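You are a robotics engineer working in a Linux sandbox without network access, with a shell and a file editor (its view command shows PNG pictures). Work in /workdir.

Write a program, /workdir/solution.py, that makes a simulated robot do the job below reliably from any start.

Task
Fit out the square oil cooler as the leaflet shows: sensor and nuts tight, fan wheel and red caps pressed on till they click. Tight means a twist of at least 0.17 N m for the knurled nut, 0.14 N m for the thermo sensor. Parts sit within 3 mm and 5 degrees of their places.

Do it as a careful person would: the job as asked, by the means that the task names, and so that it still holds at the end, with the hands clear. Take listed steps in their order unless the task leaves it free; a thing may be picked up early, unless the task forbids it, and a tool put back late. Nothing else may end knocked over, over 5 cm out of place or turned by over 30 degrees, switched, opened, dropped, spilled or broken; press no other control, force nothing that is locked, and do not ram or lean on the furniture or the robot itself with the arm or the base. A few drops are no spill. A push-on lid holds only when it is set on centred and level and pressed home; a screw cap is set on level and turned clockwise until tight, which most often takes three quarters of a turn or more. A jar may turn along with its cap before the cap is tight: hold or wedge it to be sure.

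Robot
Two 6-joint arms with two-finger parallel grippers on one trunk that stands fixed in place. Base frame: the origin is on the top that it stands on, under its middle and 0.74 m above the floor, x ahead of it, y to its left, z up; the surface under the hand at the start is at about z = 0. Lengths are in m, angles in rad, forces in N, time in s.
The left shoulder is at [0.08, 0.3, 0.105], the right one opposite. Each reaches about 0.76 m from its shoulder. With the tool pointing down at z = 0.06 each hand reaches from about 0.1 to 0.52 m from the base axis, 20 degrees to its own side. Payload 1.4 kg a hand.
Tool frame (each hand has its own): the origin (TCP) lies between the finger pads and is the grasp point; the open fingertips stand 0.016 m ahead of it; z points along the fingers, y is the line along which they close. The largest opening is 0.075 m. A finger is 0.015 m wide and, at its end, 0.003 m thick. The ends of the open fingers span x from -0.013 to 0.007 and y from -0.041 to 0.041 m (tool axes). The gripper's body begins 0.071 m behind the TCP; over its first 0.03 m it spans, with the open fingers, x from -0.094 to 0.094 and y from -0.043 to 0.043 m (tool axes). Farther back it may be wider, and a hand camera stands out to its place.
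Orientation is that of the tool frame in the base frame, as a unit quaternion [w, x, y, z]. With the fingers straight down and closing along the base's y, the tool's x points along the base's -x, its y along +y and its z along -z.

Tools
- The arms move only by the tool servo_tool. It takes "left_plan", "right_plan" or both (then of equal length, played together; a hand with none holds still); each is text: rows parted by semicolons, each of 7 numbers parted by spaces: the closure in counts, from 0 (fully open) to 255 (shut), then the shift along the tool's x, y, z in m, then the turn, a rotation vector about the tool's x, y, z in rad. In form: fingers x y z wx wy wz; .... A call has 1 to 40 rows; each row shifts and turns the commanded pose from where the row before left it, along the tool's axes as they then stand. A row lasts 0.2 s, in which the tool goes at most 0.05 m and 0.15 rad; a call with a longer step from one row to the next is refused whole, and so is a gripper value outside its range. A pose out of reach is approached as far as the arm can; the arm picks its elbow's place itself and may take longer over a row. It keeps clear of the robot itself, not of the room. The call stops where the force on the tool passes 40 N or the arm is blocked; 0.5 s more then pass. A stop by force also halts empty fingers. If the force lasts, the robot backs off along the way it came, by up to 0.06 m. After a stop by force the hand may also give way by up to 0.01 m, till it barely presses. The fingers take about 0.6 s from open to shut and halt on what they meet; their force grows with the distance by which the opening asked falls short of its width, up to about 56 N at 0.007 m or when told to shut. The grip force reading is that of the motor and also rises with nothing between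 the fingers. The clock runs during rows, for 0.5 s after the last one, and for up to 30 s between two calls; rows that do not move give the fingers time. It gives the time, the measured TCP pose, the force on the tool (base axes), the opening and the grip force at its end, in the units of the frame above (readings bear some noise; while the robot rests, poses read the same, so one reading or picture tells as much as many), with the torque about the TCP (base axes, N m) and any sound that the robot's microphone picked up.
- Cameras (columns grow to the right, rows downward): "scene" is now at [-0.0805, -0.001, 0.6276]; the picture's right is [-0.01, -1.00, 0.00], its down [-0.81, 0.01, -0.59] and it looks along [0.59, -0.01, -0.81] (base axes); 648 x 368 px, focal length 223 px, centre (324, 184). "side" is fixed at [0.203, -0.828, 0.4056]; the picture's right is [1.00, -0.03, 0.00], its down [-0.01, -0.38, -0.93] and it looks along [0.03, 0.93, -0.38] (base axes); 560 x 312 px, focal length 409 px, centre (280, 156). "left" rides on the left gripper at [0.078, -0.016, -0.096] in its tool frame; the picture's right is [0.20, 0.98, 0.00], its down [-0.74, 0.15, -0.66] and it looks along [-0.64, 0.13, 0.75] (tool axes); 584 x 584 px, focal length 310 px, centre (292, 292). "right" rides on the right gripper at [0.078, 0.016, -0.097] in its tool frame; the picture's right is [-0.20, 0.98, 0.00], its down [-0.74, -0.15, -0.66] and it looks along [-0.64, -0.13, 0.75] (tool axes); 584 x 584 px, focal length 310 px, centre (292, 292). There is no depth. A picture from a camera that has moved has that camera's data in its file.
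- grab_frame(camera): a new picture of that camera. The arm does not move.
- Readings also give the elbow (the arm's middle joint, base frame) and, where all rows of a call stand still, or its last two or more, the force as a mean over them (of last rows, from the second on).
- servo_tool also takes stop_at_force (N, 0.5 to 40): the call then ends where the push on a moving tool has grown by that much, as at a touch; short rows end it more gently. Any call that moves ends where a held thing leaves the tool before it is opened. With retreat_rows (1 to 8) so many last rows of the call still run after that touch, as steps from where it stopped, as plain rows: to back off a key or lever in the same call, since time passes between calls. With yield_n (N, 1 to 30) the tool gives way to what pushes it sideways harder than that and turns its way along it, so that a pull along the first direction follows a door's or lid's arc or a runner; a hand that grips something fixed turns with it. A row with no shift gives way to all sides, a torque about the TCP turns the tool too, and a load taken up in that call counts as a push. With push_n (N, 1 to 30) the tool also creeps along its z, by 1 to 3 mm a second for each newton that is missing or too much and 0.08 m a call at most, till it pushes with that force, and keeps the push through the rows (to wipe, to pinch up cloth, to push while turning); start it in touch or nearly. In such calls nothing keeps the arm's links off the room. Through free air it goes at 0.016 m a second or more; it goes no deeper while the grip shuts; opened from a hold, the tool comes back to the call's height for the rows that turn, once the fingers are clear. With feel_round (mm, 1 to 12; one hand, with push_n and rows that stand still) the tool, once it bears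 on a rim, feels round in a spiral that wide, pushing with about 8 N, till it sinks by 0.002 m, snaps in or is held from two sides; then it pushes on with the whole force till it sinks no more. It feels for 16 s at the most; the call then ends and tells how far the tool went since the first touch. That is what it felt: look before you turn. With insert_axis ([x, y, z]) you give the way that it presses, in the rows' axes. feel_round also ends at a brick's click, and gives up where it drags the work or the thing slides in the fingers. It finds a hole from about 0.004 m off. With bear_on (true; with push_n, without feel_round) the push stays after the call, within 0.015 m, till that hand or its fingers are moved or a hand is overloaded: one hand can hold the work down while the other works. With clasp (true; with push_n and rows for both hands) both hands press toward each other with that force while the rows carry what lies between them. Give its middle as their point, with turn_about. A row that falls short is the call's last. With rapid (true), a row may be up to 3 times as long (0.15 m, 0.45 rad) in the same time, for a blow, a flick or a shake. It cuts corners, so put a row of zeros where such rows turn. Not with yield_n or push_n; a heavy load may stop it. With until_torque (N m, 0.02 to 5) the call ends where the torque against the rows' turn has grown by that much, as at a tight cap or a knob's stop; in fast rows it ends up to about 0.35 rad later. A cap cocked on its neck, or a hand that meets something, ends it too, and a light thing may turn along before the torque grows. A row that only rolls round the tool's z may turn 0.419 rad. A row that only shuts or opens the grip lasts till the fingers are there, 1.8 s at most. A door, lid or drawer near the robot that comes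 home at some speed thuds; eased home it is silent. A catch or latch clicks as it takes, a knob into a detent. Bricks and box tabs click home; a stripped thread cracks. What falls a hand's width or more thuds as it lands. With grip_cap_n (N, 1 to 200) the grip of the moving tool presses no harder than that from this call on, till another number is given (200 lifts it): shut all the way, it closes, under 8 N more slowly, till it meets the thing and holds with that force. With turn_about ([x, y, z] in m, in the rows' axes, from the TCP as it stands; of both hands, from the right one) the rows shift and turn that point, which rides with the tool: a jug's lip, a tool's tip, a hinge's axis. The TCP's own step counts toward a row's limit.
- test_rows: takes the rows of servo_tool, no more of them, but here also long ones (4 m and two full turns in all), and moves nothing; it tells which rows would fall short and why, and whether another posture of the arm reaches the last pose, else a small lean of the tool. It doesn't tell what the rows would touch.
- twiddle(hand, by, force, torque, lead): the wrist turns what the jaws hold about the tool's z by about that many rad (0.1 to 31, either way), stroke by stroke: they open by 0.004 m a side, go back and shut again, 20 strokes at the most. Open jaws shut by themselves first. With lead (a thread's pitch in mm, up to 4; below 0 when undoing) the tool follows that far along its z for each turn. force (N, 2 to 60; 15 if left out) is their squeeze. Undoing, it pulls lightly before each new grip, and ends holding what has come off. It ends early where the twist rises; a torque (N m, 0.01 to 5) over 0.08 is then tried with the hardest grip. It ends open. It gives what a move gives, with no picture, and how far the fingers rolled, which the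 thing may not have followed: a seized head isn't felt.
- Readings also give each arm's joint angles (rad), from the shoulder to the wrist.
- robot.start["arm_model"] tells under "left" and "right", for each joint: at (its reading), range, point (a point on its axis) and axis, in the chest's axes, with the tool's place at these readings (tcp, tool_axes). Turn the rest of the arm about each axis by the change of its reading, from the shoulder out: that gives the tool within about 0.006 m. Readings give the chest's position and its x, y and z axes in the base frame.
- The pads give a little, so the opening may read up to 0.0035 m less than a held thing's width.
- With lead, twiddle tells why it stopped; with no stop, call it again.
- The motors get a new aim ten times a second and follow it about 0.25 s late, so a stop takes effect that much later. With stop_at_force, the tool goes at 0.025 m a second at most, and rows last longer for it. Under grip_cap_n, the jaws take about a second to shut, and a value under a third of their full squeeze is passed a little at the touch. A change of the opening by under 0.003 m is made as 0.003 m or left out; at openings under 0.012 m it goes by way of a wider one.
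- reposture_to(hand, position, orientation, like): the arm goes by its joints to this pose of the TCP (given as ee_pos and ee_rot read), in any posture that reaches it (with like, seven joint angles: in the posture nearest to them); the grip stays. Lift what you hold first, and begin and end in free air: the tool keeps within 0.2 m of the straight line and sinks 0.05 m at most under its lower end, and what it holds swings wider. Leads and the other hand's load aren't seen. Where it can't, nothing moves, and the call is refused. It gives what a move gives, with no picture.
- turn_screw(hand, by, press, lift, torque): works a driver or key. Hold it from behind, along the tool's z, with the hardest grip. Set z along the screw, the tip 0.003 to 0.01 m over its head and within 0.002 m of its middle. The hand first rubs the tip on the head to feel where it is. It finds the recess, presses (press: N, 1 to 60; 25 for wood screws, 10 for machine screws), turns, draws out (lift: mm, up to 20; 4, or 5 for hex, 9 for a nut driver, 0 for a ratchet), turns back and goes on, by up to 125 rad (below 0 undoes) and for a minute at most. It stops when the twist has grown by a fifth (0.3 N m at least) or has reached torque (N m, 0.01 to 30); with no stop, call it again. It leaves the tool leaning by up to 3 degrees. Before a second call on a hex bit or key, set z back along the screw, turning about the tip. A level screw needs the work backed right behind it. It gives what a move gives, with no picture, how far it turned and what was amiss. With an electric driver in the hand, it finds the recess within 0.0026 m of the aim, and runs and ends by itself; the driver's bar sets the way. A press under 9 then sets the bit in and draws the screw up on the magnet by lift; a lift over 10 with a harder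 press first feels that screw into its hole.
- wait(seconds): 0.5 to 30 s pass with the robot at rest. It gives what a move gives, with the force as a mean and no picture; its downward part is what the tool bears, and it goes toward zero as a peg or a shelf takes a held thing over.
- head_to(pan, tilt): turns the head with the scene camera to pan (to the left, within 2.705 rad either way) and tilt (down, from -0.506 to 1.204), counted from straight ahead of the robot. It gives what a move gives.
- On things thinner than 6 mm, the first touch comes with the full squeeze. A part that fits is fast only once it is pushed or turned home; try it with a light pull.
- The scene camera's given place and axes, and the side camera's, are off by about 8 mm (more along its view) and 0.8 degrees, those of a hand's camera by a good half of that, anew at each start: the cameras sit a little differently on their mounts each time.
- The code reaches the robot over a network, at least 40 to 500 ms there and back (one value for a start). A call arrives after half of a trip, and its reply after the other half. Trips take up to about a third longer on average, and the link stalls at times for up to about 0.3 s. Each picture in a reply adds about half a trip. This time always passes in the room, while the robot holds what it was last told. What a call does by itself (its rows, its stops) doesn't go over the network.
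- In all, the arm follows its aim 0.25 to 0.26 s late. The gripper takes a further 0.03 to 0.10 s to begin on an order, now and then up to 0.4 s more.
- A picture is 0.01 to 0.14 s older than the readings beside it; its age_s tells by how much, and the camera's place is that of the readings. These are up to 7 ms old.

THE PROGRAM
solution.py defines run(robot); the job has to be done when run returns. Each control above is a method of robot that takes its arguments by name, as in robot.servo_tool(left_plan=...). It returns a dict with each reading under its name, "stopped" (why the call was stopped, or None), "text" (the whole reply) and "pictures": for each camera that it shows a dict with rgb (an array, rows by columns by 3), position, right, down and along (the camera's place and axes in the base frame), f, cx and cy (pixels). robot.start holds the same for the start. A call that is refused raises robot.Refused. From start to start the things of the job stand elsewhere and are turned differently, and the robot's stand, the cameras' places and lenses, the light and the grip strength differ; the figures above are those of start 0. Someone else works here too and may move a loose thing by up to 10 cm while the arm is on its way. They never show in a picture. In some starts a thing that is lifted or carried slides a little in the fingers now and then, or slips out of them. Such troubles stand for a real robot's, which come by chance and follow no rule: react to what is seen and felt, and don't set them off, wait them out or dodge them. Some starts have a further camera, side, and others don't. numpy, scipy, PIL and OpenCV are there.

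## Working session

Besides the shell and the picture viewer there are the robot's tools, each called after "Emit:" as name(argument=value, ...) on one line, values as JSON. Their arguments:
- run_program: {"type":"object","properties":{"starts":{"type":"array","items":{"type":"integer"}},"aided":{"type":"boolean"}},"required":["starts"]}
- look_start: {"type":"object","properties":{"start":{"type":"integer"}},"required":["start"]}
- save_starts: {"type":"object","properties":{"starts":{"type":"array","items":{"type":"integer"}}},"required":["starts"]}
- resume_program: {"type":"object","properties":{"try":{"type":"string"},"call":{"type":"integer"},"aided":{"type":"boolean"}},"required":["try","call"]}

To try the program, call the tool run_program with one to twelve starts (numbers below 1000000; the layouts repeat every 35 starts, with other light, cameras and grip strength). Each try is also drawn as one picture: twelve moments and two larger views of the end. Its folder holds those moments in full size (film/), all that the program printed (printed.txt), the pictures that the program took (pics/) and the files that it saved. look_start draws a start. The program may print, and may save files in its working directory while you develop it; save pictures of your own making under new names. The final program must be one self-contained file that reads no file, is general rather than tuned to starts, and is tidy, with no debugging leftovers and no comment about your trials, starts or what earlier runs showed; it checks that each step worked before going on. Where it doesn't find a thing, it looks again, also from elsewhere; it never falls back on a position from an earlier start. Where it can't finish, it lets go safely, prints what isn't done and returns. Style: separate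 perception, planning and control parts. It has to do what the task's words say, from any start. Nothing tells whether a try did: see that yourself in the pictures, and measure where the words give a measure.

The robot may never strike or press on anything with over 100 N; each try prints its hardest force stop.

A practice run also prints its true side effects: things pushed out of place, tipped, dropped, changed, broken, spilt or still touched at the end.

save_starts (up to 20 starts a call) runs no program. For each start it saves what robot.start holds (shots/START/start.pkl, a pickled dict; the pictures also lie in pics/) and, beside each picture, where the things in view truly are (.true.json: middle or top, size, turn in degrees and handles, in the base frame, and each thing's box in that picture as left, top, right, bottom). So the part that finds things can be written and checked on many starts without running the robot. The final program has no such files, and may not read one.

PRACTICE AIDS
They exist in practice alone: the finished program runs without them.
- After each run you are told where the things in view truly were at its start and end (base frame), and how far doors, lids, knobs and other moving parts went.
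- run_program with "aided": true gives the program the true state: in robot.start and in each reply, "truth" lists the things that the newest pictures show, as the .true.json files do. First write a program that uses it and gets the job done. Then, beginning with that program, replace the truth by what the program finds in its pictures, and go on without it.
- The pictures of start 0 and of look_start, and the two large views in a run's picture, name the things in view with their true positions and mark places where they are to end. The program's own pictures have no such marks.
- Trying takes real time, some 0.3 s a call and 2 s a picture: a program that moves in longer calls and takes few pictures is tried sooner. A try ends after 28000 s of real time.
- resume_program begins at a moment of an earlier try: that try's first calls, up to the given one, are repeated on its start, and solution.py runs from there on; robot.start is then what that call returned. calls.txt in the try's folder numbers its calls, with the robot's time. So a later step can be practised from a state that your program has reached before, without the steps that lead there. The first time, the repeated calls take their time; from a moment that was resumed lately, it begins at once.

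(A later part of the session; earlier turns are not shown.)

```bash
cd /workdir && cat src/g_finder.py src/h_space.py
```

```text
# ======================================================================================
# Perception: finding things by their colours
# ======================================================================================

def ring(radius, z, count=8):
    return mm(*wreath(count, radius, z, 0))[:, :3]


def oblong(x, y, z):
    return mm(*[(x * i, y * j, z) for i in (-1, -0.5, 0, 0.5, 1) for j in (-1, 0, 1) if j or abs(i) == 1])


# For each kind its tint, points that have the tint, and points round it that have not.
LOOKS = {
    COOLER: ("grey", [oblong(122, 68, 44), oblong(60, 25, 44)], oblong(165, 110, 25)),
    SHROUD: ("black", [ring(68, 30, 12), ring(18, 6, 4), ring(102, 50, 4), ring(102, 10, 4), ring(95, 30, 4)],
             apply(turned(2, 45 * DEG), np.vstack([ring(105, 30, 4), ring(120, 30, 4)]))),
    GUARD: ("black", [ring(13, 12)], ring(38, 8, 12)),
    TRAY: ("red", [oblong(45, 38, 15)], oblong(85, 78, 15)),
    WHEEL: ("orange", [ring(14, 20, 6), ring(42, 8, 12)], ring(80, 8, 12)),
    MOTOR: ("steel", [ring(9, 26, 4), ring(19, 26)], ring(42, 16, 10)),
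    INSULATOR: ("black", [ring(9, 6, 5), ring(5, 26, 5)], ring(36, 16, 10)),
    SENSOR: ("brass", [ring(9, 13)], ring(27, 12, 10)),
    CAP: ("red", [ring(9, 11)], ring(25, 8, 10)),
    NUT: ("brass", [ring(8, 12)], ring(23, 10, 10)),
    SPACER: ("black", [ring(6.5, 8)], ring(19, 6, 10)),
}


def ramp(value, start, end):
    return np.clip((value - start) / (end - start), 0, 1)


class Finder:
    """Looks in one view for the things whose places are not known."""

    def __init__(self, view):
        self.view, self.scene, self.picture = view, view.scene, view.picture
        self.back = inverse(view.camera.frame())
        mask = self.open_pixels()
        self.mask, self.tints = mask.astype(np.float32), self.tint_maps(mask)

    def pixels(self, points):
        return self.picture.project(apply(self.back, points))

    def open_pixels(self):
        """A mask of where the bench top is not hidden by anything known."""
        size, cell = self.picture.size, 6
        grid = np.stack(np.meshgrid(*[np.arange(cell / 2, length, cell) for length in size]), -1)
        rays, eye = self.picture.rays(grid.reshape(-1, 2)), inverse(self.back)
        points = rays * ((eye[2, 3] - 10 * MM) / np.maximum(-rays @ eye[2, :3], 0.1))[:, None]
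        covers = self.view.robot_covers() + [(thing.kind.solids, self.back @ thing.frame())
                                             for thing in self.scene.known() if thing.kind is not GUARD]
        on_bench = BENCH_TOP.distance(apply(inverse(self.back @ self.scene.bench.frame()), points)) < 20 * MM
        mask = (on_bench & ~hidden(covers, points, np.zeros(3))).reshape(grid.shape[:2])
        return cv2.resize(mask.astype(np.float32), tuple(size)) > 0.9

    def tint_maps(self, mask):
        """How much each pixel has each tint, judged against the bench top's colour."""
        shade = np.log(self.picture.smooth + 6)
        bench = (shade[mask] if mask.sum() > 1000 else shade.reshape(-1, 3))[::7]
        shade = shade - np.median(bench[bench.mean(1) >= np.median(bench.mean(1))], 0)
        light, red, yellow = shade.mean(2), shade[..., 0] - shade[..., 1], shade[..., 1] - shade[..., 2]
        black = ramp(light, -0.5, -0.85) * ramp(yellow, 0.25, 0.1) * ramp(red, 0.25, 0.12)
        tints = {"red": ramp(red, 0.45, 0.85) * ramp(yellow, 0.55, 0.25),
                 "orange": ramp(red, 0.35, 0.55) * ramp(yellow, 0.4, 0.7),
                 "brass": ramp(yellow, 0.12, 0.33) * ramp(red, 0.5, 0.35),
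                 "steel": ramp(red + yellow, -0.05, -0.15), "black": black,
                 "grey": np.maximum(black, ramp(red + yellow, -0.04, -0.11))}
        return {name: (tint * mask).astype(np.float32) for name, tint in tints.items()}

    def proposals(self, kind):
        """Likely poses of a kind of thing, as pairs of score and pose."""
        tint, inner, outer = LOOKS[kind]
        spots = self.scene.free_spots(3 * MM + kind.radius / 15, min(kind.radius / 3, 20 * MM))
        spots = spots[self.picture.contains(self.pixels(spots)) & (norm(apply(self.back, spots)) < 50 * kind.radius)]
        if not len(spots):
            return []

        seen, layers = apply(self.back, spots[:32000]).astype(np.float32), np.dstack([self.tints[tint], self.mask])

        def mean(points, least):
            pixels = self.picture.project(seen[:, None] + (points @ self.back[:3, :3].T).astype(np.float32))
            tinted, shown = cv2.remap(layers, pixels.astype(np.float32), None, cv2.INTER_LINEAR).mean(1).T
            return tinted / np.maximum(shown, least)

        turns = turned(2, np.arange(0, {1: 180, 2: 180, 4: 90}.get(kind.folds, 1), 11.25) * DEG)
        turns = turns[:1] if kind is GUARD else turns
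        table = np.array([mean(apply(turn, np.vstack(inner)), 0.65) - mean(apply(turn, outer), 0.3) for turn in turns])
        scores, out = table.max(0), []
        while len(out) < kind.count + 2 + 3 * (kind.radius < 20 * MM) and scores.max() > 0.45:
            best = scores.argmax()
            near = norm(spots[:len(scores)] - spots[best]) < 1.6 * kind.radius
            middle = spots[:len(scores)][near & (scores > scores[best] - 0.03)].mean(0)
            out.append((scores[best], pose(middle) @ turns[table[:, best].argmax()]))
            scores[near] = 0
        return out

    def trial(self, thing, frame):
        """Fits a thing that is seen in a direction, however unsure the camera's own pose is."""
        kind, camera = thing.kind, self.view.camera
        turn = {0: 0.01, 1: 8, 2: 30, 4: 10}.get(kind.folds, 15) * DEG
        Link.put(thing, self.scene.base, frame, flat_spread(50 * MM, turn))
        sight = unit(inverse(thing.frame(camera))[:3, 3])
        across = block_diag(np.eye(3) - np.outer(sight, sight), np.zeros((3, 3))) / (3 * MM + kind.radius / 18) ** 2
        return self.view.match(thing, np.linalg.inv(np.linalg.inv(thing.doubt(camera)) + across))

    def best_trial(self, thing, frame):
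        """Also tries the turns that the colours cannot tell apart."""
        fits = [self.trial(thing, frame)]
        if fits[0].support > 0.3:
            fits += [self.trial(thing, frame @ turned(2, yaw * DEG))
                     for yaw in {COOLER: (180,), GUARD: (30, 60), SENSOR: (30,)}.get(thing.kind, ())]
        return max(fits, key=lambda fit: fit.merit)

    def unknown(self, kind):
        return next((thing for thing in self.scene.all(kind) if not thing.known), None)

    def discover(self, kinds):
        """Fits all proposals; where two kinds claim one place, the better fit has it."""
        claims, shrouded = [], self.scene.all(SHROUD)[0].parent is self.scene.cooler
        for kind in filter(self.unknown, kinds):
            for score, frame in self.proposals(kind):
                fit = self.best_trial(self.unknown(kind), frame)
                share = min(1.0, fit.share * (2 if kind is COOLER and shrouded else 1))
                if share > 0.4 and fit.support > 0.52 + 0.2 * (1 - share) + 0.15 * (1 - score):
                    claims.append((fit.merit + 0.2 * score, kind, fit.frame))
        for _, kind, seen in sorted(claims, key=lambda claim: -claim[0]):
            eye, thing = self.view.camera.frame(), self.unknown(kind)
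            ray = eye[:3, :3] @ seen[:3, 3]
            place = eye[:3, 3] - ray * eye[2, 3] / ray[2]
            if thing and self.scene.clearance(place) > min(kind.radius / 2, 20 * MM):
                fit = self.trial(thing, upright(*place, yaw_of(eye @ seen)))
                if fit.support > View.ENOUGH:
                    self.view.accept(thing, fit, kind.radius, kind.roughness)
                    thing.known = True


def discover(view):
    """Finds what it can of the things that are not known, the large ones first."""
    last_seen = {thing: thing.local for thing in view.scene.things if not thing.known}
    for large in (True, False):
        kinds = {thing.kind for thing in view.scene.things if not thing.known}
        kinds = [kind for kind in LOOKS if kind in kinds and (kind.radius > 50 * MM) == large]
        if set(kinds) & set(PARTS):
            Finder(view).discover(kinds)
    for thing, local in last_seen.items():
        if not thing.known:
            thing.local = local


def find_room(view):
    """Whether the bench and its leaflets are known, after this view from the head."""
    scene, bench = view.scene, view.scene.bench

    def find(thing, frames, doubt):
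        fits = []
        for frame in frames:
            Link.put(thing, scene.base, frame, doubt)
            fits.append(view.match(thing, thing.doubt(view.camera)))
        best = int(np.argmax([fit.merit * (fit.share > 0.3) for fit in fits]))
        if fits[best].support > 0.62 and fits[best].share > 0.3:
            thing.put(scene.base, frames[best], doubt)
            view.accept(thing, fits[best], thing.kind.radius, thing.kind.roughness)

    if not bench.known:
        find(bench, [upright(0, y) for y in np.arange(0.3, 1.2, 0.1)], flat_spread(40 * MM, 0.5 * DEG))
    for leaflet, sides in zip(scene.all(LEAFLET), ((-0.35, -0.5, -0.65), (-0.95, -1.1, -1.25))):
        if bench.known and not leaflet.known:
            find(leaflet, [bench.frame() @ upright(0.52, y) for y in sides], flat_spread(45 * MM, 1.5 * DEG))
    return all(thing.known for thing in scene.all(LEAFLET))


# ======================================================================================
# Planning: free room and ways through it
# ======================================================================================

PARKED = np.array([0.0, -0.4, 0.0, 1.35, 0.0, 0.0])     # where an arm waits while the other one works
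LIFT = np.array([0, -1, 0, 0, 0, 0])
SLOPES = (0.0, 1.5)


class Setback(Exception):
    """A step that did not work out."""


def line_of(start, goal, step):
    count = int(np.ceil(np.abs(goal - start).max() / step + 1e-9))
    return np.linspace(start, goal, count + 1)[1:]


def drawn_back(tools, height, slope):
    """The tool raised; on a slope it also backs off against the way that it leans."""
    out = raised(tools, height)
    out[..., :2, 3] -= slope * max(height - 5 * MM, 0) * tools[..., :2, 2]
    return out


class Space:
    """The room that one arm has, at a given opening of its fingers."""

    def __init__(self, scene, hand, width=None, without=(), loaded=True):
        self.hand, self.width = hand, hand.width if width is None else width
        things = [thing for thing in scene.known() if thing not in without]
        self.floor = 0.0 if scene.cooler.known else COOLER.height
        self.load = [np.c_[apply(thing.local, thing.kind.balls[:, :3]), thing.kind.balls[:, 3]]
                     for thing in things if thing.parent is hand and loaded]
        bulks = [(np.eye(4), bulk) for bulk in ROBOT_STANDS]
        bulks += [(frame, bulk) for thing in things if thing.parent is not hand
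                  for frame in [thing.frame()] for bulk in thing.kind.bulks]
        self.backs = np.array([inverse(frame @ pose(bulk.middle) @ turned(1, bulk.lean))[:3]
                               for frame, bulk in bulks], np.float32)
        self.halves = np.array([bulk.half for _, bulk in bulks], np.float32)
        self.roundings = np.array([bulk.rounding for _, bulk in bulks], np.float32)
        other, = (other for other in scene.hands.values() if other is not hand)
        self.other = robot_balls(other.side, other.frames_at(PARKED), other.width)

    def gaps(self, postures):
        """For each posture its distance from the table, the two arms, and each obstacle."""
        centres, radii = robot_balls(self.hand.side, self.hand.frames_at(postures), self.width, self.load)

        def to_balls(first, others, sizes):
            squares = (norm(centres[:, first:, None]) ** 2 + norm(others)[..., None, :] ** 2
                       - 2 * centres[:, first:] @ np.swapaxes(others, -1, -2))
            return (np.sqrt(np.abs(squares)) - sizes - radii[first:, None]).min((1, 2))

        x, y, z = (np.maximum(np.abs(centres.astype(np.float32) @ self.backs[:, i, :3].T + self.backs[:, i, 3])
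                              - self.halves[:, i], 0) for i in range(3))
        beside = np.maximum(np.sqrt(x * x + y * y) - self.roundings, 0)
        return np.c_[(centres[..., 2] - radii)[:, 4:].min(1) - self.floor, to_balls(0, *self.other) - 20 * MM,
                     to_balls(12, centres[:, :4], radii[:4] - 10 * MM),
                     (np.sqrt(beside * beside + z * z) - radii[:, None].astype(np.float32))[:, 1:].min(1)]

    def ways_out(self, posture):
        """Postures higher up, or farther back, than this one."""
        tool = self.hand.tool_at(posture)
        tools = [drawn_back(tool, height, slope) for height in mm(20, 50, 90, 140) for slope in SLOPES]
        postures = np.vstack([self.hand.posture_for(np.array(tools)), posture + np.outer((0.08, 0.18, 0.3, 0.45), LIFT)])
        return postures[np.isfinite(postures).all(1)]

    def route(self, start, goal):
        """Postures to pass on a way that keeps well clear, as far as its two ends allow."""
        ends = np.array([start, goal])
        end_gaps, end_places = self.gaps(ends), self.hand.tool_at(ends)[:, :3, 3]
        margins = np.full(end_gaps.shape[1], 20 * MM)
        margins[0] = 20 * MM if self.floor else 75 * MM

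        def clear(postures, care):
            away = norm(self.hand.tool_at(postures)[:, None, :3, 3] - end_places)
            needs = (end_gaps - 1.5 * MM + 0.2 * care ** 2 * np.maximum(away - 10 * MM, 0)[..., None]).min(1)
            return (self.gaps(postures) > np.minimum(needs, care * margins)).all(1)

        chance = np.random.default_rng(0)
        stops = np.vstack([self.ways_out(end) for end in ends])
        for count, care in ((0, 1), (60, 1), (200, 0.7), (300, 0.4)):
            extra = (start + chance.uniform(-0.2, 1.2, (count, 1)).clip(0, 1) * (goal - start)
                     + chance.uniform(0, 1, (count, 1)) * chance.normal(0.5 * LIFT, 0.35, (count, 6)))
            nodes = np.vstack([stops, extra]).clip(LOWEST + 0.08, HIGHEST - 0.06)
            nodes = np.vstack([ends, nodes[clear(nodes, care)]])
            way = shortest_way(nodes, lambda a, b: clear(line_of(a, b, 0.03), care).all())
            if way:
                return nodes[way]
        raise Setback("there is no free way for the arm")


def shortest_way(nodes, passable):
    """The way from the first posture to the second, trying only those legs that it would take."""
    lengths = norm((nodes[:, None] - nodes) * (1, 1, 1, 0.7, 0.5, 0.3))
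    lengths += 0.05 + 0.05 * lengths ** 2
    tried = set()
    for _ in range(250):
        before = dijkstra(lengths, indices=1, return_predecessors=True)[1]
        if before[0] < 0:
            break
        way = [0]
        while way[-1] != 1:
            way.append(before[way[-1]])
        for a, b in set(zip(way, way[1:])) - tried:
            tried.add((a, b))
            if not passable(nodes[a], nodes[b]):
                lengths[a, b] = lengths[b, a] = 0
        if lengths[way[:-1], way[1:]].all():
            return way
    return []
```

```bash
cd /workdir && cat src/i_grasps.py src/j_control.py
```

```text
# ======================================================================================
# Planning: grips, seats and views
# ======================================================================================

PINCH = mm(-1.5, 0, 11)     # the middle of the fingertips, in the tool's frame
TIP = mm(3, 0, 16)          # where shut fingers that lean ahead touch first
HEADINGS = np.arange(36) * 10 * DEG
LEANS = np.r_[-40:45:5, 45:56:2] * DEG
HOVER = 20 * MM


def tool_over(point, heading, lean):
    """The tool with its fingertips at a point, leaning ahead from straight down."""
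    return pose(point) @ turned(2, heading) @ turned(1, -lean) @ FINGERS_DOWN @ pose(-PINCH)


@dataclass
class Hold:
    """How a kind of part is held: at what height, how wide it is there (mm), and how hard (N)."""
    height: float
    width: float
    force: float
    play: float = 16.0

    def __post_init__(self):
        self.height, self.width, self.opening = mm(self.height, self.width, self.width + self.play)

    def point(self, lean):
        return UP * (self.height + 1.5 * MM * abs(np.sin(2 * lean)))


HOLDS = {SENSOR: Hold(14, 23.4, 30), CAP: Hold(9, 26, 28), SPACER: Hold(8, 20, 20), NUT: Hold(11, 24, 25),
         SHROUD: Hold(44, 4, 50, 21), MOTOR: Hold(19, 48, 40), WHEEL: Hold(20.5, 42, 50), GUARD: Hold(10.5, 37.2, 45)}


def grips(kind, lean):
    """The poses that the tool may take on a part, in the part's frame."""
    point = HOLDS[kind].point(lean)
    if kind is SHROUD:
        walls = (np.arange(4)[:, None] * 90 + (-12, 0, 12)).reshape(-1, 1) * DEG
        return (turned(2, walls) @ tool_over(point + mm(68.4, 0, 0), np.array([90, -90]) * DEG, lean)).reshape(-1, 4, 4)
    return tool_over(point, HEADINGS, lean)


def ease(space, tools, heights, slope=0.0):
    """How well, from 0 to 1, the arm can take each pose of the tool at all these heights above it."""
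    postures = space.hand.posture_for(np.array([drawn_back(tools, height, slope) for height in heights]))
    room = joint_room(postures).min(0) - 0.03
    out, able = np.zeros(room.shape), room > 0
    if able.any():
        gaps = space.gaps(postures[:, able].reshape(-1, 6))
        gaps[:, 0] = np.where(gaps[:, 0] > 1 * MM, 1, -1)
        gaps[:, 1] -= 15 * MM
        gap = gaps.min(1).reshape(len(heights), -1).min(0)
        slant = np.arccos(-tools[able][:, 2, 2].clip(-1, 1))
        out[able] = (np.sqrt(ramp(gap, 2 * MM, 16 * MM)) * ramp(room[able], -0.05, 0.09)
                     * (1 - 0.12 * np.abs(postures[0][able][:, 5])) / (1 + (slant / 0.7) ** 2))
    return out


@dataclass(eq=False)
class Seat:
    """Where a part's foot ends up on its host, and how far above that (mm) it meets its guide
    and ceases to be led down."""
    kind: Kind
    host: object
    place: np.ndarray
    entry: float = 0.0
    stop: float = 0.0
    thing: Thing = None
    wound: float = 0.0
    done: bool = False

    def __post_init__(self):
        self.entry, self.stop = mm(self.entry, self.stop)

    def frame(self, turn=0.0):
        return self.host.frame() @ pose(self.place) @ turned(2, turn)

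    def offset(self, thing):
        return inverse(self.frame()) @ thing.frame()

    def fasten(self):
        self.thing.local[2, 3], self.done = self.place[2], True

    @property
    def turns(self):
        return HEADINGS[::9] if self.kind.folds == 4 and self.entry else HEADINGS


def leaflet_seats(scene):
    """The seats in the leaflet's order; within a step, those nearer to the robot first."""
    cooler, (shroud,), (motor,) = scene.cooler, scene.all(SHROUD), scene.all(MOTOR)
    steps = [[Seat(SENSOR, cooler, mm(*SENSOR_BOSS, 47.4), 8, 4.4)],
             [Seat(CAP, cooler, mm(*port, 51.5), 12.5, 2.5) for port in PORTS],
             [Seat(SPACER, cooler, mm(*corner, 45), 93, 14) for corner in CORNERS],
             [Seat(SHROUD, cooler, mm(0, 0, 57), 81)],
             [Seat(MOTOR, shroud, mm(0, 0, 4), 10)],
             [Seat(WHEEL, motor, mm(0, 0, 28), 12, 2)],
             [Seat(GUARD, cooler, mm(0, 0, 117), 21)],
             [Seat(NUT, cooler, mm(*corner, 121), 17, 6) for corner in CORNERS]]
    seats = [seat for step in steps for seat in sorted(step, key=lambda seat: stretch(scene, seat))]
    for seat in seats:
        if seat.kind is SPACER and stretch(scene, seat) < 0.125:
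            seat.stop = 45 * MM     # the arm's own foot is in the way lower down
    return seats


def stretch(scene, item):
    """How far a thing or seat is from the arm that stands nearest to the cooler."""
    base = min(BASES.values(), key=lambda base: norm(scene.cooler.place - base))
    return norm((item.frame()[:3, 3] - base)[:2])


@dataclass
class Move:
    """A way to take a part and set it somewhere."""
    score: float = 0.0
    hand: Hand = None
    grip: np.ndarray = None
    seat: Seat = None
    turn: float = 0.0


def best_move(moves):
    return max(moves, key=lambda move: move.score, default=Move())


class MovePlanner:
    """Plans a part's next move: onto its seat, or else to a spot from where it can get there."""

    def __init__(self, scene, thing, seat):
        self.scene, self.thing, self.seat, self.hold = scene, thing, seat, HOLDS[thing.kind]
        self.clear = thing.kind.height - self.hold.height + 5 * MM

    def taking_ease(self, hand, tools):
        """One row for each slope on which the hand may come and go."""
        space = Space(self.scene, hand, self.hold.opening, [self.thing])
        return np.array([ease(space, tools, (0, self.clear, self.clear + HOVER), slope) * (1 - 0.1 * slope)
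                         for slope in SLOPES])

    def takings(self, hand, frame):
        """The grips that a hand can take on the part if it lies so, and how well."""
        choice = np.array([grips(self.thing.kind, lean) for lean in LEANS])
        scores = self.taking_ease(hand, frame @ choice).max(0)
        if self.thing.kind is SENSOR:
            scores *= 1 - 1.3 * np.abs(wrap(HEADINGS - 30 * DEG, 60 * DEG))
        keep = scores > 0
        if self.thing.kind.folds != 4:
            keep &= scores == scores.max(1, keepdims=True)
        return choice[keep], scores[keep]

    def setting(self, hand, choice, scores, seat):
        if not len(choice):
            return Move()
        space = Space(self.scene, hand, self.hold.width + 10 * MM, [self.thing])
        table = ease(space, seat.frame(seat.turns) @ choice[:, None], (seat.stop, seat.entry + HOVER))
        table = np.sqrt(table * scores[:, None])
        grip, turn = np.unravel_index(table.argmax(), table.shape)
        return Move(table.max(), hand, choice[grip], seat, seat.turns[turn])

    def direct(self, frame):
        return best_move(self.setting(hand, *self.takings(hand, frame), self.seat) for hand in self.scene.hands.values())

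    def spots(self, hand):
        """A few free spots on the bench, handy for this arm and for the one that fits the parts."""
        scene, radius = self.scene, self.thing.kind.radius
        spots = scene.free_spots(10 * MM, radius + 12 * MM, [self.thing])
        fitter = min(BASES.values(), key=lambda base: norm(scene.cooler.place - base))
        merit = ramp(scene.clearance(spots, [self.thing]) - radius, -20 * MM, 60 * MM)
        merit *= ramp(spots[:, 0], 0.06, 0.16)
        for base in (fitter, BASES[hand.side]):
            away = norm((spots - base)[:, :2])
            merit *= ramp(away, 0.12, 0.25) * ramp(away, 0.7, 0.38)
        for _ in range(8):
            if merit.any():
                yield spots[merit.argmax()]
                merit[norm(spots - spots[merit.argmax()]) < 45 * MM] = 0

    def relay(self, hand, choice, scores):
        moves = []
        for spot in self.spots(hand) if len(choice) else ():
            move = self.setting(hand, choice, scores, Seat(self.thing.kind, self.scene.base, spot))
            if move.score:
                moves.append(replace(move, score=min(move.score, self.direct(pose(spot)).score + 0.01)))
                if moves[-1].score > 0.8 * move.score > 0.3:
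                    break
        return best_move(moves)

    def plan(self, aside=False):
        thing = self.thing
        if isinstance(thing.parent, Hand):
            options, worth = [(thing.parent, inverse(thing.local)[None], np.ones(1))], 0.0
        else:
            options, worth = [(hand, *self.takings(hand, thing.frame())) for hand in self.scene.hands.values()], 0.4
        move = Move() if aside else best_move(self.setting(*option, self.seat) for option in options)
        if move.score <= 0.8 * worth:
            other = best_move(self.relay(*option) for option in options)
            move = other if move.score <= worth * other.score else move
        if not move.score:
            raise Setback(f"there is no way to move the {thing.kind.name}")
        return move


@dataclass
class Swing:
    """The headings through which a hand can turn a screw part, and one to come and go at."""
    hand: Hand
    lean: float
    first: float
    last: float
    home: float


def plan_swing(scene, seat):
    hold, swings = HOLDS[seat.kind], []
    for hand, lean in itertools.product(scene.hands.values(), np.arange(0, 36, 5) * DEG):
        space = Space(scene, hand, hold.width + 10 * MM, [seat.thing])
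        tools = seat.frame() @ tool_over(hold.point(lean), HEADINGS, lean)
        free = ease(space, tools, (0, seat.stop)) > 0.12
        coming = ease(space, tools, (seat.stop + seat.kind.height - hold.height + HOVER,))
        for start in np.flatnonzero(free & ~np.roll(free, 1)):
            run = start + np.arange(np.argmin(np.roll(free, -start)))
            home = run[coming[run % 36].argmax()]
            if coming[home % 36] and len(run) > (7 if seat.kind.folds else 4):
                swings.append(Swing(hand, lean, *np.array([run[-1], start, home]) * 10 * DEG))
    if not swings:
        raise Setback(f"there is no room to turn the {seat.kind.name}")
    return max(swings, key=lambda swing: swing.first - swing.last - 1.5 * swing.lean)


def plan_press(scene, seat, chance):
    """How shut fingertips can bear on the middle of a part's top."""
    tools = np.concatenate([tool_over(UP * seat.kind.height, HEADINGS, lean) @ pose(PINCH - TIP)
                            for lean in np.arange(6, 37, 5) * DEG])
    moves = []
    for hand in scene.hands.values():
        scores = ease(Space(scene, hand, 0.0, [seat.thing]), seat.frame() @ tools, (0, seat.stop + HOVER))
        scores *= chance.uniform(0.93, 1, len(scores))
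        moves.append(Move(scores.max(), hand, tools[scores.argmax()], seat))
    if not best_move(moves).score:
        raise Setback(f"there is no room to press the {seat.kind.name}")
    return best_move(moves)


class Search:
    """Chooses views of the spots where a thing may be, and keeps track of what has been seen."""

    def __init__(self, scene, chance, thing=None):
        self.scene, self.chance = scene, chance
        self.spots = scene.free_spots(28 * MM, 8 * MM) + UP * 8 * MM
        self.hope = ramp(np.min([norm(self.spots - base) for base in BASES.values()], 0), 0.9, 0.55)
        self.blur = norm(self.spots[:, None] - self.spots) <= (thing.kind.radius if thing else 0)
        if thing and thing.place.any():
            self.hope *= 0.01 + np.exp(-(norm((self.spots - thing.place)[:, :2]) / 0.11) ** 2)

    def sights(self, hand, tools):
        picture, fingers = self.scene.pictures[hand.side], gripper_blocks(hand.width)
        things = [(thing.kind.solids, thing.frame()) for thing in self.scene.known() if thing.kind.height > 50 * MM]
        for tool in tools:
            camera = tool @ hand.camera.local
            points = apply(inverse(camera), self.spots)
            sight = (picture.contains(picture.project(points), 40) * ramp(norm(points), 0.52, 0.3)
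                     * ~hidden(things + [(fingers, tool)], self.spots, camera[:3, 3]))
            yield (self.blur @ sight / self.blur.sum(1)) ** 2

    def next_view(self):
        views = []
        for hand in self.scene.hands.values():
            postures = self.chance.uniform((-1.7, -0.7, -0.8, 0.9, -0.4, -1.5), (1.7, 0.9, 0.6, 1.45, 0.4, 1.5), (600, 6))
            tools = hand.tool_at(postures)
            postures = postures[(np.abs(tools[:, 2, 3] - 0.21) < 0.045) & (tools[:, 2, 2] < -0.75)]
            postures = postures[Space(self.scene, hand).gaps(postures).min(1) > 35 * MM][:50]
            views += [(sight @ self.hope / (1 + 0.1 * norm(posture - hand.posture)), hand, posture)
                      for posture, sight in zip(postures, self.sights(hand, hand.tool_at(postures)))]
        if not views:
            raise Setback("there is no room to look about")
        return max(views, key=lambda view: view[0])[1:]

    def note_view(self, hand):
        self.hope *= 1 - 0.9 * next(self.sights(hand, [hand.frame()]))


# ======================================================================================
# Control
# ======================================================================================

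def between(start, goal, share):
    twist = to_twist(inverse(start) @ goal)
    return start @ from_twist(twist * share)


class Arm:
    """Moves one arm. Poses are true ones, postures are joint readings. Rows are queued, then played."""
    FRICTION = mm(4, 8, 8, 6.5, 5.5, 5.5)    # by how much a joint trails its command
    STIFFNESS = np.array([80, 80, 80, 10, 10, 10])    # of the joints, N m per rad
    FULL_WIDTH = 75 * MM

    def __init__(self, robot, scene, side):
        self.robot, self.scene, self.side, self.hand = robot, scene, side, scene.hands[side]
        self.closure, self.rows, self.clicked = 0, [], False
        self.forget_aim()

    @property
    def load(self):
        return next((thing for thing in self.scene.things if thing.parent is self.hand), None)

    def forget_aim(self):
        self.aim, self.wanted, self.lead = self.hand.read_pose, self.hand.posture, np.zeros(6)

    def trim(self, gain):
        """In free air: takes what the arm is off its aim into the next commands."""
        self.aim = between(self.aim, tool_pose(self.side, self.hand.posture + self.lead), gain)

    def lag(self):
        return self.hand.frame()[:3, 3] - self.hand.tool_at(self.wanted)[:3, 3]

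    def queue_postures(self, postures, pace=1):
        for wanted in postures:
            self.lead = np.clip(self.lead + 2 * (wanted - self.wanted), -self.FRICTION, self.FRICTION)
            aim = tool_pose(self.side, np.clip(wanted + self.lead, LOWEST + 0.01, HIGHEST - 0.01))
            whole = to_twist(inverse(self.aim) @ aim) / pace
            count = int(max(norm(whole[:3]) / 0.048, norm(whole[3:]) / 0.145)) + 1
            aims = [between(self.aim, aim, share) for share in np.linspace(0, 1, count + 1)]
            self.rows += [(self.closure, to_twist(inverse(a) @ b)) for a, b in zip(aims, aims[1:])]
            self.aim, self.wanted = aim, wanted

    def queue_poses(self, tools, pace=1):
        self.queue_postures(self.posture_for(tools), pace)

    def queue_opening(self, width):
        self.closure = int(np.clip(round(255 * (1 - width / self.FULL_WIDTH)), 0, 255))
        self.rows.append((self.closure, np.zeros(6)))

    def play(self, **options):
        """Plays the queued rows. Returns the last reply, or raises where the load has slipped out."""
        rows, self.rows = self.rows, []
        if any(norm(twist[:3]) > 0.049 or norm(twist[3:]) > 0.148 for _, twist in rows):
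            options["rapid"] = True
        for first in range(0, len(rows), 40):
            plan = "; ".join(f"{closure} " + " ".join(f"{value:.6f}" for value in twist)
                             for closure, twist in rows[first:first + 40])
            reply = self.robot.servo_tool(**{f"{self.side}_plan": plan}, **options)
            self.scene.note(reply)
            self.clicked |= "snap" in reply["text"] or "click" in reply["text"]
            if reply["stopped"] or "out of reach" in reply["text"]:
                self.forget_aim()
                break
        load = self.load
        if load and self.hand.width < max(HOLDS[load.kind].width - 8 * MM, 1.2 * MM):
            load.pass_to(self.scene.base)
            load.known = False
            raise Setback(f"the {load.kind.name} slipped out of the fingers")
        return reply

    def posture_for(self, tools):
        postures = self.hand.posture_for(np.array(tools))
        if np.min(joint_room(postures)) < -0.03:
            raise Setback("a pose is out of the arm's reach")
        return postures

    def travel(self, goal):
        """Goes to a posture by a free way, starting and ending gently."""
        width = max(self.hand.width, self.FULL_WIDTH * (1 - self.closure / 255))
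        way = Space(self.scene, self.hand, width).route(self.hand.posture, goal)
        self.trim(0.7)
        for start, end in zip(way, way[1:]):
            tools = self.hand.tool_at(np.linspace(start, end, 9))
            steps = np.array([to_twist(inverse(a) @ b) for a, b in zip(tools, tools[1:])])
            count = int(8 * max(norm(steps[:, :3]).max() / 0.031, norm(steps[:, 3:]).max() / 0.095)) + 2
            shares = np.arange(1, count + 1)[:, None] / count
            self.queue_postures(start + shares ** 2 * (3 - 2 * shares) * (end - start))
        self.play()
        if norm(self.hand.frame()[:3, 3] - self.hand.tool_at(goal)[:3, 3]) > 20 * MM:
            raise Setback("the arm was held up on its way")

    def glide(self, goal, step=8 * MM, gain=0.6):
        """Goes to a pose in a straight line, by about one step a row. In touch, give no gain."""
        start = self.hand.tool_at(self.wanted)
        twist = to_twist(inverse(start) @ goal)
        count = int(max(norm(twist[:3]), 0.1 * norm(twist[3:])) / step) + 1
        self.trim(gain)
        self.queue_poses([between(start, goal, (row + 1) / count) for row in range(count)])
        return self.play()

    def rise(self, height, gain, slope=0.0):
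        start = self.hand.tool_at(self.wanted)
        self.trim(gain)
        self.queue_poses([drawn_back(start, level, slope) for level in line_of(0, height, 10 * MM)])
        self.play()

    def bear_down(self, posture, force):
        """Presses the fingertips down, by aiming each soft joint as far past the posture as it will yield."""
        frames = link_frames(self.side, posture)
        levers = [np.cross(frame[:3, axis], apply(frames[-1], TIP) - frame[:3, 3])[2]
                  for frame, axis in zip(frames, AXES)]
        self.queue_postures(line_of(self.wanted, posture - force * np.array(levers) / self.STIFFNESS, 0.015))
        return self.play()

    def open(self, width):
        self.queue_opening(width)
        self.play()

    def shut(self, force):
        self.queue_opening(0)
        self.play(grip_cap_n=force)

    def withdraw(self):
        """Rises straight up, as far as it takes to be in free air."""
        if not self.load:
            self.open(max(self.hand.width, 36 * MM))
        heights = np.arange(12) * 10 * MM
        postures = self.hand.posture_for(np.array([raised(self.hand.frame(), height) for height in heights]))
        able = np.cumprod(joint_room(postures) > 0).sum()
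        if able:
            height = heights[Space(self.scene, self.hand).gaps(postures[:able]).min(1).clip(max=15 * MM).argmax()]
            if height:
                self.glide(raised(self.hand.frame(), height), 10 * MM, 0)
```

```bash
cd /workdir && cat src/k_job.py
```

```text
# ======================================================================================
# The job
# ======================================================================================

PITCHES = {SENSOR: 1.5 * MM, NUT: 1.0 * MM}
PRESSED = (CAP, WHEEL)


class Job:
    def __init__(self, robot):
        self.robot, self.scene = robot, Scene(robot)
        self.arms = {hand: Arm(robot, self.scene, side) for side, hand in self.scene.hands.items()}
        self.chance = np.random.default_rng(0)
        self.seats = []

    # ---- looking ----

    def use(self, hand):
        """The arm of a hand, with the other one out of its way."""
        for other, arm in self.arms.items():
            if other is not hand and norm(other.posture - PARKED) > 0.15:
                arm.travel(PARKED)
        return self.arms.get(hand)

    def survey(self):
        scene = self.scene
        view = scene.view("scene")
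        for pan in (0.4, 0.0, 0.8, -0.3):
            if find_room(view):
                break
            scene.note(self.robot.head_to(pan=pan, tilt=0.9))
            view = scene.look("scene")
        if not find_room(view):
            raise Setback("the bench and its leaflets are not to be seen")
        discover(view)
        for side in BASES:
            scene.view(side).review(1.0)
            discover(scene.view(side))
        self.use(None)
        discover(scene.look("scene"))
        self.find([scene.cooler])
        parts = [thing for thing in scene.things if thing.kind in PARTS]
        self.search(parts, len(parts), 10, Search(scene, self.chance))
        self.seats = leaflet_seats(scene)

    def search(self, things, count, looks, search):
        for _ in range(looks):
            if sum(thing.known for thing in things) >= count:
                break
            hand, posture = search.next_view()
            self.use(hand).travel(posture)
            view = self.scene.look(hand.side)
            view.review(1.0)
            discover(view)
            search.note_view(hand)

    def find(self, things):
        """The handiest of some like things, searched for if need be."""
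        if not any(thing.known for thing in things):
            if things[0].kind.radius > 20 * MM:
                discover(self.scene.look("scene"))
            self.search(things, 1, 12, Search(self.scene, self.chance, things[0]))
        if not any(thing.known for thing in things):
            raise Setback(f"the {things[0].kind.name} is not to be found")
        return min(things, key=lambda thing: (not thing.known, stretch(self.scene, thing)))

    def look_at_part(self, arm, thing):
        view = self.scene.look(arm.side)
        there = thing.known = view.locate(thing)
        view.review(0.26, [thing])
        discover(view)
        if not there:
            raise Setback(f"the {thing.kind.name} is not where it was")

    def look_at_work(self, arm):
        """Locates the cooler and the large parts on it."""
        scene, view = self.scene, self.scene.look(arm.side)
        parts = [seat.thing for seat in self.seats if seat.done and seat.kind in (SHROUD, MOTOR, GUARD)]
        for thing in [scene.cooler] + parts:
            thing.loosen(spread(0.25 * MM, 0.25 * MM, 0, 0, 0, 0.1 * DEG))
        found = [view.locate(scene.cooler, least=View.FAINT if parts else View.SOME)]
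        found += [view.locate(part, np.zeros((6, 6)), View.FAINT) for part in parts]
        if not any(found):
            scene.cooler.known = False
            raise Setback("the oil cooler is not where it was")
        return view

    def look_at_load(self, arm, seat):
        thing = arm.load
        if seat.entry:
            view = self.look_at_work(arm)
        else:
            view = self.scene.look(arm.side)
            view.review(0.35)
            discover(view)
        slide = adjoint(inverse(thing.local) @ pose(PINCH))
        thing.loosen(slide @ spread(*mm(0.4, 0.3, 0.3), *[0.4 * DEG] * 3) @ slide.T)
        leeway = slide @ spread(*mm(4, 1, 4), *np.array([3, 10, 10]) * DEG) @ slide.T
        if not view.locate(thing, leeway, View.FAINT) and seat.entry:
            raise Setback(f"the {thing.kind.name} is not to be seen in the fingers")

    # ---- taking and setting down ----

    def take(self, thing, seat):
        planner = MovePlanner(self.scene, thing, seat)
        move, hold, clear = planner.plan(), planner.hold, planner.clear
        arm = self.use(move.hand)

        def tool(height):
            return drawn_back(thing.frame() @ move.grip, height, SLOPES[way])

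        way = planner.taking_ease(move.hand, thing.frame() @ move.grip[None]).argmax()
        arm.queue_opening(hold.opening)
        arm.travel(arm.posture_for(tool(clear + HOVER)))
        self.look_at_part(arm, thing)
        if not planner.taking_ease(move.hand, tool(0)[None])[way].all():
            raise Setback(f"the {thing.kind.name} needs another grip")
        arm.glide(tool(clear + 3 * MM), 6 * MM)
        self.look_at_part(arm, thing)
        arm.glide(tool(4.5 * MM), 5 * MM)
        arm.glide(tool(0.7 * MM), 2 * MM)
        if norm(arm.lag()) < 5 * MM:
            arm.shut(hold.force)
        if abs(move.hand.width - hold.width) > 4.5 * MM:
            arm.open(hold.opening)
            arm.rise(clear + HOVER, 0, SLOPES[way])
            raise Setback(f"the fingers did not get hold of the {thing.kind.name}")
        thing.pass_to(move.hand)
        nudge = adjoint(inverse(thing.local) @ pose(PINCH))
        thing.loosen(nudge @ spread(*mm(0.8, 1.5, 0.3), 1 * DEG, 1 * DEG, 3 * DEG * bool(thing.kind.folds)) @ nudge.T)
        arm.rise(clear + HOVER, 0, SLOPES[way])

    def set_down(self, move):
        arm, seat = self.arms[move.hand], move.seat
        thing = arm.load

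        def tool(height):
            return raised(seat.frame(move.turn), height) @ inverse(thing.local)

        arm.travel(arm.posture_for(tool(seat.entry + HOVER)))
        self.look_at_load(arm, seat)
        arm.clicked = False
        if seat.entry:
            self.enter(arm, seat, tool)
        elif self.scene.clearance(seat.place) < thing.kind.radius + 3 * MM:
            raise Setback("the spot on the bench is not free")
        else:
            arm.glide(tool(6 * MM), 5 * MM)
        arm.glide(tool(seat.stop - 2.5 * MM), 5 * MM, 0)
        arm.glide(tool(seat.offset(thing)[2, 3]), 8 * MM, 0)
        self.release(arm, seat)

    def enter(self, arm, seat, tool):
        """Brings the held part a little way onto its guide. Where it catches, wiggles it, then aims anew."""
        thing = arm.load

        def caught():
            return seat.offset(thing)[2, 3] > seat.entry - min(7 * MM, seat.entry - seat.stop) / 2

        arm.glide(tool(seat.entry + 10 * MM), 4 * MM)
        for nudge in [np.zeros(3), *ring(1.2, 0, 3), *ring(2.2, 0, 5)]:
            arm.glide(shifted(tool(seat.entry + 5 * MM), nudge), 1.7 * MM)
            self.look_at_load(arm, seat)
            arm.glide(shifted(tool(seat.entry + 2 * MM), nudge), 1.2 * MM)
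            arm.glide(shifted(tool(seat.entry - 6.5 * MM), nudge), 1.4 * MM, 0.5)
            if caught():
                arm.queue_poses([shifted(tool(seat.entry - 6.5 * MM), nudge + wiggle)
                                 for wiggle in [*ring(0.7, 0, 6), *ring(1.3, 0, 10), 0]])
                arm.play()
            if not caught():
                return
            arm.glide(tool(seat.entry + 10 * MM), 6 * MM, 0)
        raise Setback(f"the {thing.kind.name} does not go on")

    def release(self, arm, seat):
        """Lets go, draws back and checks that the part sits where it should."""
        thing, kind = arm.load, seat.kind
        height, rest = seat.offset(thing)[2, 3], seat.stop * (kind in PRESSED or kind in PITCHES)
        if seat.entry:
            thing.put(seat.host, upright(*seat.place + UP * rest, yaw_of(seat.offset(thing))),
                      spread(*mm(0.6, 0.6, 0.4 + (kind in PRESSED)), 0.3 * DEG, 0.3 * DEG, 0.6 * MM / kind.radius))
            seat.thing, seat.wound = thing, 0.0
        else:
            thing.put(seat.host, upright(*thing.place[:2], 0, yaw_of(thing.frame())), flat_spread(4 * MM, 3 * DEG))
        arm.open(HOLDS[kind].width + 10 * MM)
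        arm.rise(max(seat.entry - height, kind.height) - HOLDS[kind].height + 15 * MM, 0.7)
        if kind in PRESSED and arm.clicked:
            seat.fasten()
        elif seat.entry:
            self.inspect(arm, seat, rest / 2 if kind in PRESSED else rest)
            seat.done = not rest
        else:
            self.look_at_part(arm, thing)

    def inspect(self, arm, seat, height):
        """A part that does not sit at this height over its seat counts as loose again."""
        thing = seat.thing
        seen = self.look_at_work(arm).locate(thing, spread(*mm(2, 2, 6, 70, 70, 170)), View.FAINT)
        offset = raised(seat.offset(thing), -height)
        if not (seen and norm(offset[:3, 3]) < 3 * MM and tilt_of(offset) < 5 * DEG):
            self.unseat(seat, seen)

    def unseat(self, seat, seen):
        seat.thing.pass_to(self.scene.base)
        seat.thing.known, seat.thing = seen, None
        raise Setback(f"the {seat.kind.name} is not home")

    # ---- pressing ----

    def press(self, seat):
        """Presses on a part with shut fingers, ever harder, until it clicks."""
        move = plan_press(self.scene, seat, self.chance)
        arm = self.use(move.hand)

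        def tool(height):
            return raised(seat.frame() @ move.grip, seat.stop + height)

        arm.queue_opening(0)
        arm.travel(arm.posture_for(tool(HOVER)))
        arm.glide(tool(10 * MM), 4 * MM)
        self.inspect(arm, seat, seat.stop / 2)
        arm.clicked = False
        arm.glide(tool(3 * MM), 2 * MM)
        arm.glide(tool(-2 * MM), 2 * MM)
        touch = arm.wanted
        for force in (9, 15, 21, 26, 30, 33):
            if arm.bear_down(touch, force)["stopped"] or arm.clicked:
                break
        arm.bear_down(touch, 0)
        arm.glide(tool(HOVER), 8 * MM, 0)
        if not arm.clicked:
            raise Setback(f"the {seat.kind.name} does not click")
        seat.fasten()

    # ---- screwing ----

    def tighten(self, seat):
        """Turns a part down its thread stroke by stroke, until it withstands a slow, firm twist."""
        thing, hold, swing = seat.thing, HOLDS[seat.kind], plan_swing(self.scene, seat)
        arm, pitch, opening = self.use(swing.hand), PITCHES[seat.kind], hold.width + 10 * MM
        clear = seat.kind.height - hold.height + HOVER

        def tool(heading, above=0.0):
            height = np.clip(seat.offset(thing)[2, 3], 0, seat.stop) + above
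            return seat.frame() @ tool_over(hold.point(swing.lean) + UP * height, heading, swing.lean)

        def heading():
            middle = (swing.first + swing.last) / 2
            return middle + yaw_of(swing.hand.frame() @ inverse(tool(middle)))

        def regrip(force):
            start = swing.first
            if seat.kind.folds:
                start -= (start - yaw_of(seat.offset(thing)) - 30 * DEG) % (60 * DEG)
            arm.queue_poses(tool(line_of(heading(), start, 0.3), 1 * MM), 3)
            arm.queue_poses([tool(start)])
            arm.shut(force)

        def stroke(headings, torque):
            start = heading()
            arm.queue_poses(tool(headings, -2 * MM), 3)
            stopped = arm.play(until_torque=torque)["stopped"] or ""
            angle = heading() - start
            seat.wound -= angle
            height = max(0, seat.offset(thing)[2, 3] + pitch * angle / (2 * np.pi))
            thing.local = upright(*seat.place + UP * height, heading() - 30 * DEG)
            thing.loosen(spread(0, 0, 0.3 * MM, 0, 0, 5 * DEG))
            arm.queue_opening(opening)
            return stopped

        def run_down():
            """Briskly while the thread is sure to run free, then gently."""
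            start = heading()
            free = np.clip(start + seat.wound - length + 0.9, swing.last, start)
            return stroke(np.r_[line_of(start, free, 0.24), line_of(free, swing.last, 0.09)], 0.22)

        def sight():
            seen = self.look_at_work(arm).locate(thing, spread(*mm(1, 1, 3), 2 * DEG, 2 * DEG, 20 * DEG))
            return seen and seat.offset(thing)[2, 3] < 2.5 * MM

        arm.queue_opening(opening)
        arm.travel(arm.posture_for(tool(swing.home, clear)))
        sight()
        arm.glide(tool(swing.home, clear - 10 * MM), 5 * MM)
        arm.glide(tool(swing.home, 1 * MM), 5 * MM)
        arm.trim(0.6)
        length, tight = 2 * np.pi * seat.stop / pitch, False
        strokes = int((max(length - seat.wound, 0) + 6) / (swing.first - swing.last - 0.4)) + 3
        while strokes and not tight:
            regrip(25)
            strokes -= 1
            if run_down() or not strokes:
                arm.play()
                sight()
                arm.trim(1)
                regrip(45)
                tight = "torque" in stroke(line_of(heading(), heading() - 0.5, 0.025), 0.33)
                arm.play()
                arm.trim(1)
        arm.queue_poses(tool(line_of(heading(), swing.home, 0.14), 1 * MM))
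        arm.glide(tool(swing.home, clear), 8 * MM, 0)
        seat.done = sight() and tight
        if not seat.done:
            raise Setback(f"the {seat.kind.name} is not tight")

    # ---- the whole ----

    def advance(self, seat, aside):
        """Does the next thing that a seat needs."""
        scene = self.scene
        self.find([scene.cooler])
        held = [arm.load for arm in self.arms.values() if arm.load]
        if held:
            self.set_down(MovePlanner(scene, held[0], seat).plan(aside))
        elif seat.thing and seat.kind in PITCHES:
            self.tighten(seat)
        elif seat.thing and seat.kind in PRESSED and aside:
            self.unseat(seat, True)
        elif seat.thing and seat.kind in PRESSED:
            self.press(seat)
        elif seat.thing:
            seat.done = True
        else:
            self.take(self.find([thing for thing in scene.all(seat.kind) if thing.parent is scene.base]), seat)

    def fit(self, seat):
        in_a_row, trouble = 0, None
        for _ in range(24):
            try:
                self.advance(seat, in_a_row >= 2)
                in_a_row = 0
            except Setback as setback:
                print(f"Trying again: {setback}.")
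                in_a_row, trouble = in_a_row + 1, setback
                for arm in self.arms.values():
                    arm.withdraw()
            if seat.done:
                return
            if in_a_row > 4:
                break
        raise trouble or Setback(f"the {seat.kind.name} does not get to its place")

    def finish(self):
        """Sets down what is still held, and takes the hands away."""
        for arm in self.arms.values():
            if arm.load:
                seat = next(seat for seat in self.seats if not seat.done)
                self.set_down(MovePlanner(self.scene, arm.load, seat).plan(aside=True))
        self.use(None)


def run(robot):
    job = Job(robot)
    try:
        job.survey()
        for seat in job.seats:
            job.fit(seat)
    except (Setback, robot.Refused) as setback:
        print(f"Giving up: {setback}.")
    try:
        job.finish()
    except (Setback, robot.Refused) as setback:
        print(f"The hands are not clear: {setback}.")
    missing = [seat.kind.name for seat in job.seats if not seat.done] if job.seats else ["everything"]
    print("Not done: " + ", ".join(missing) + "." if missing else "The oil cooler is fitted out.")
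```

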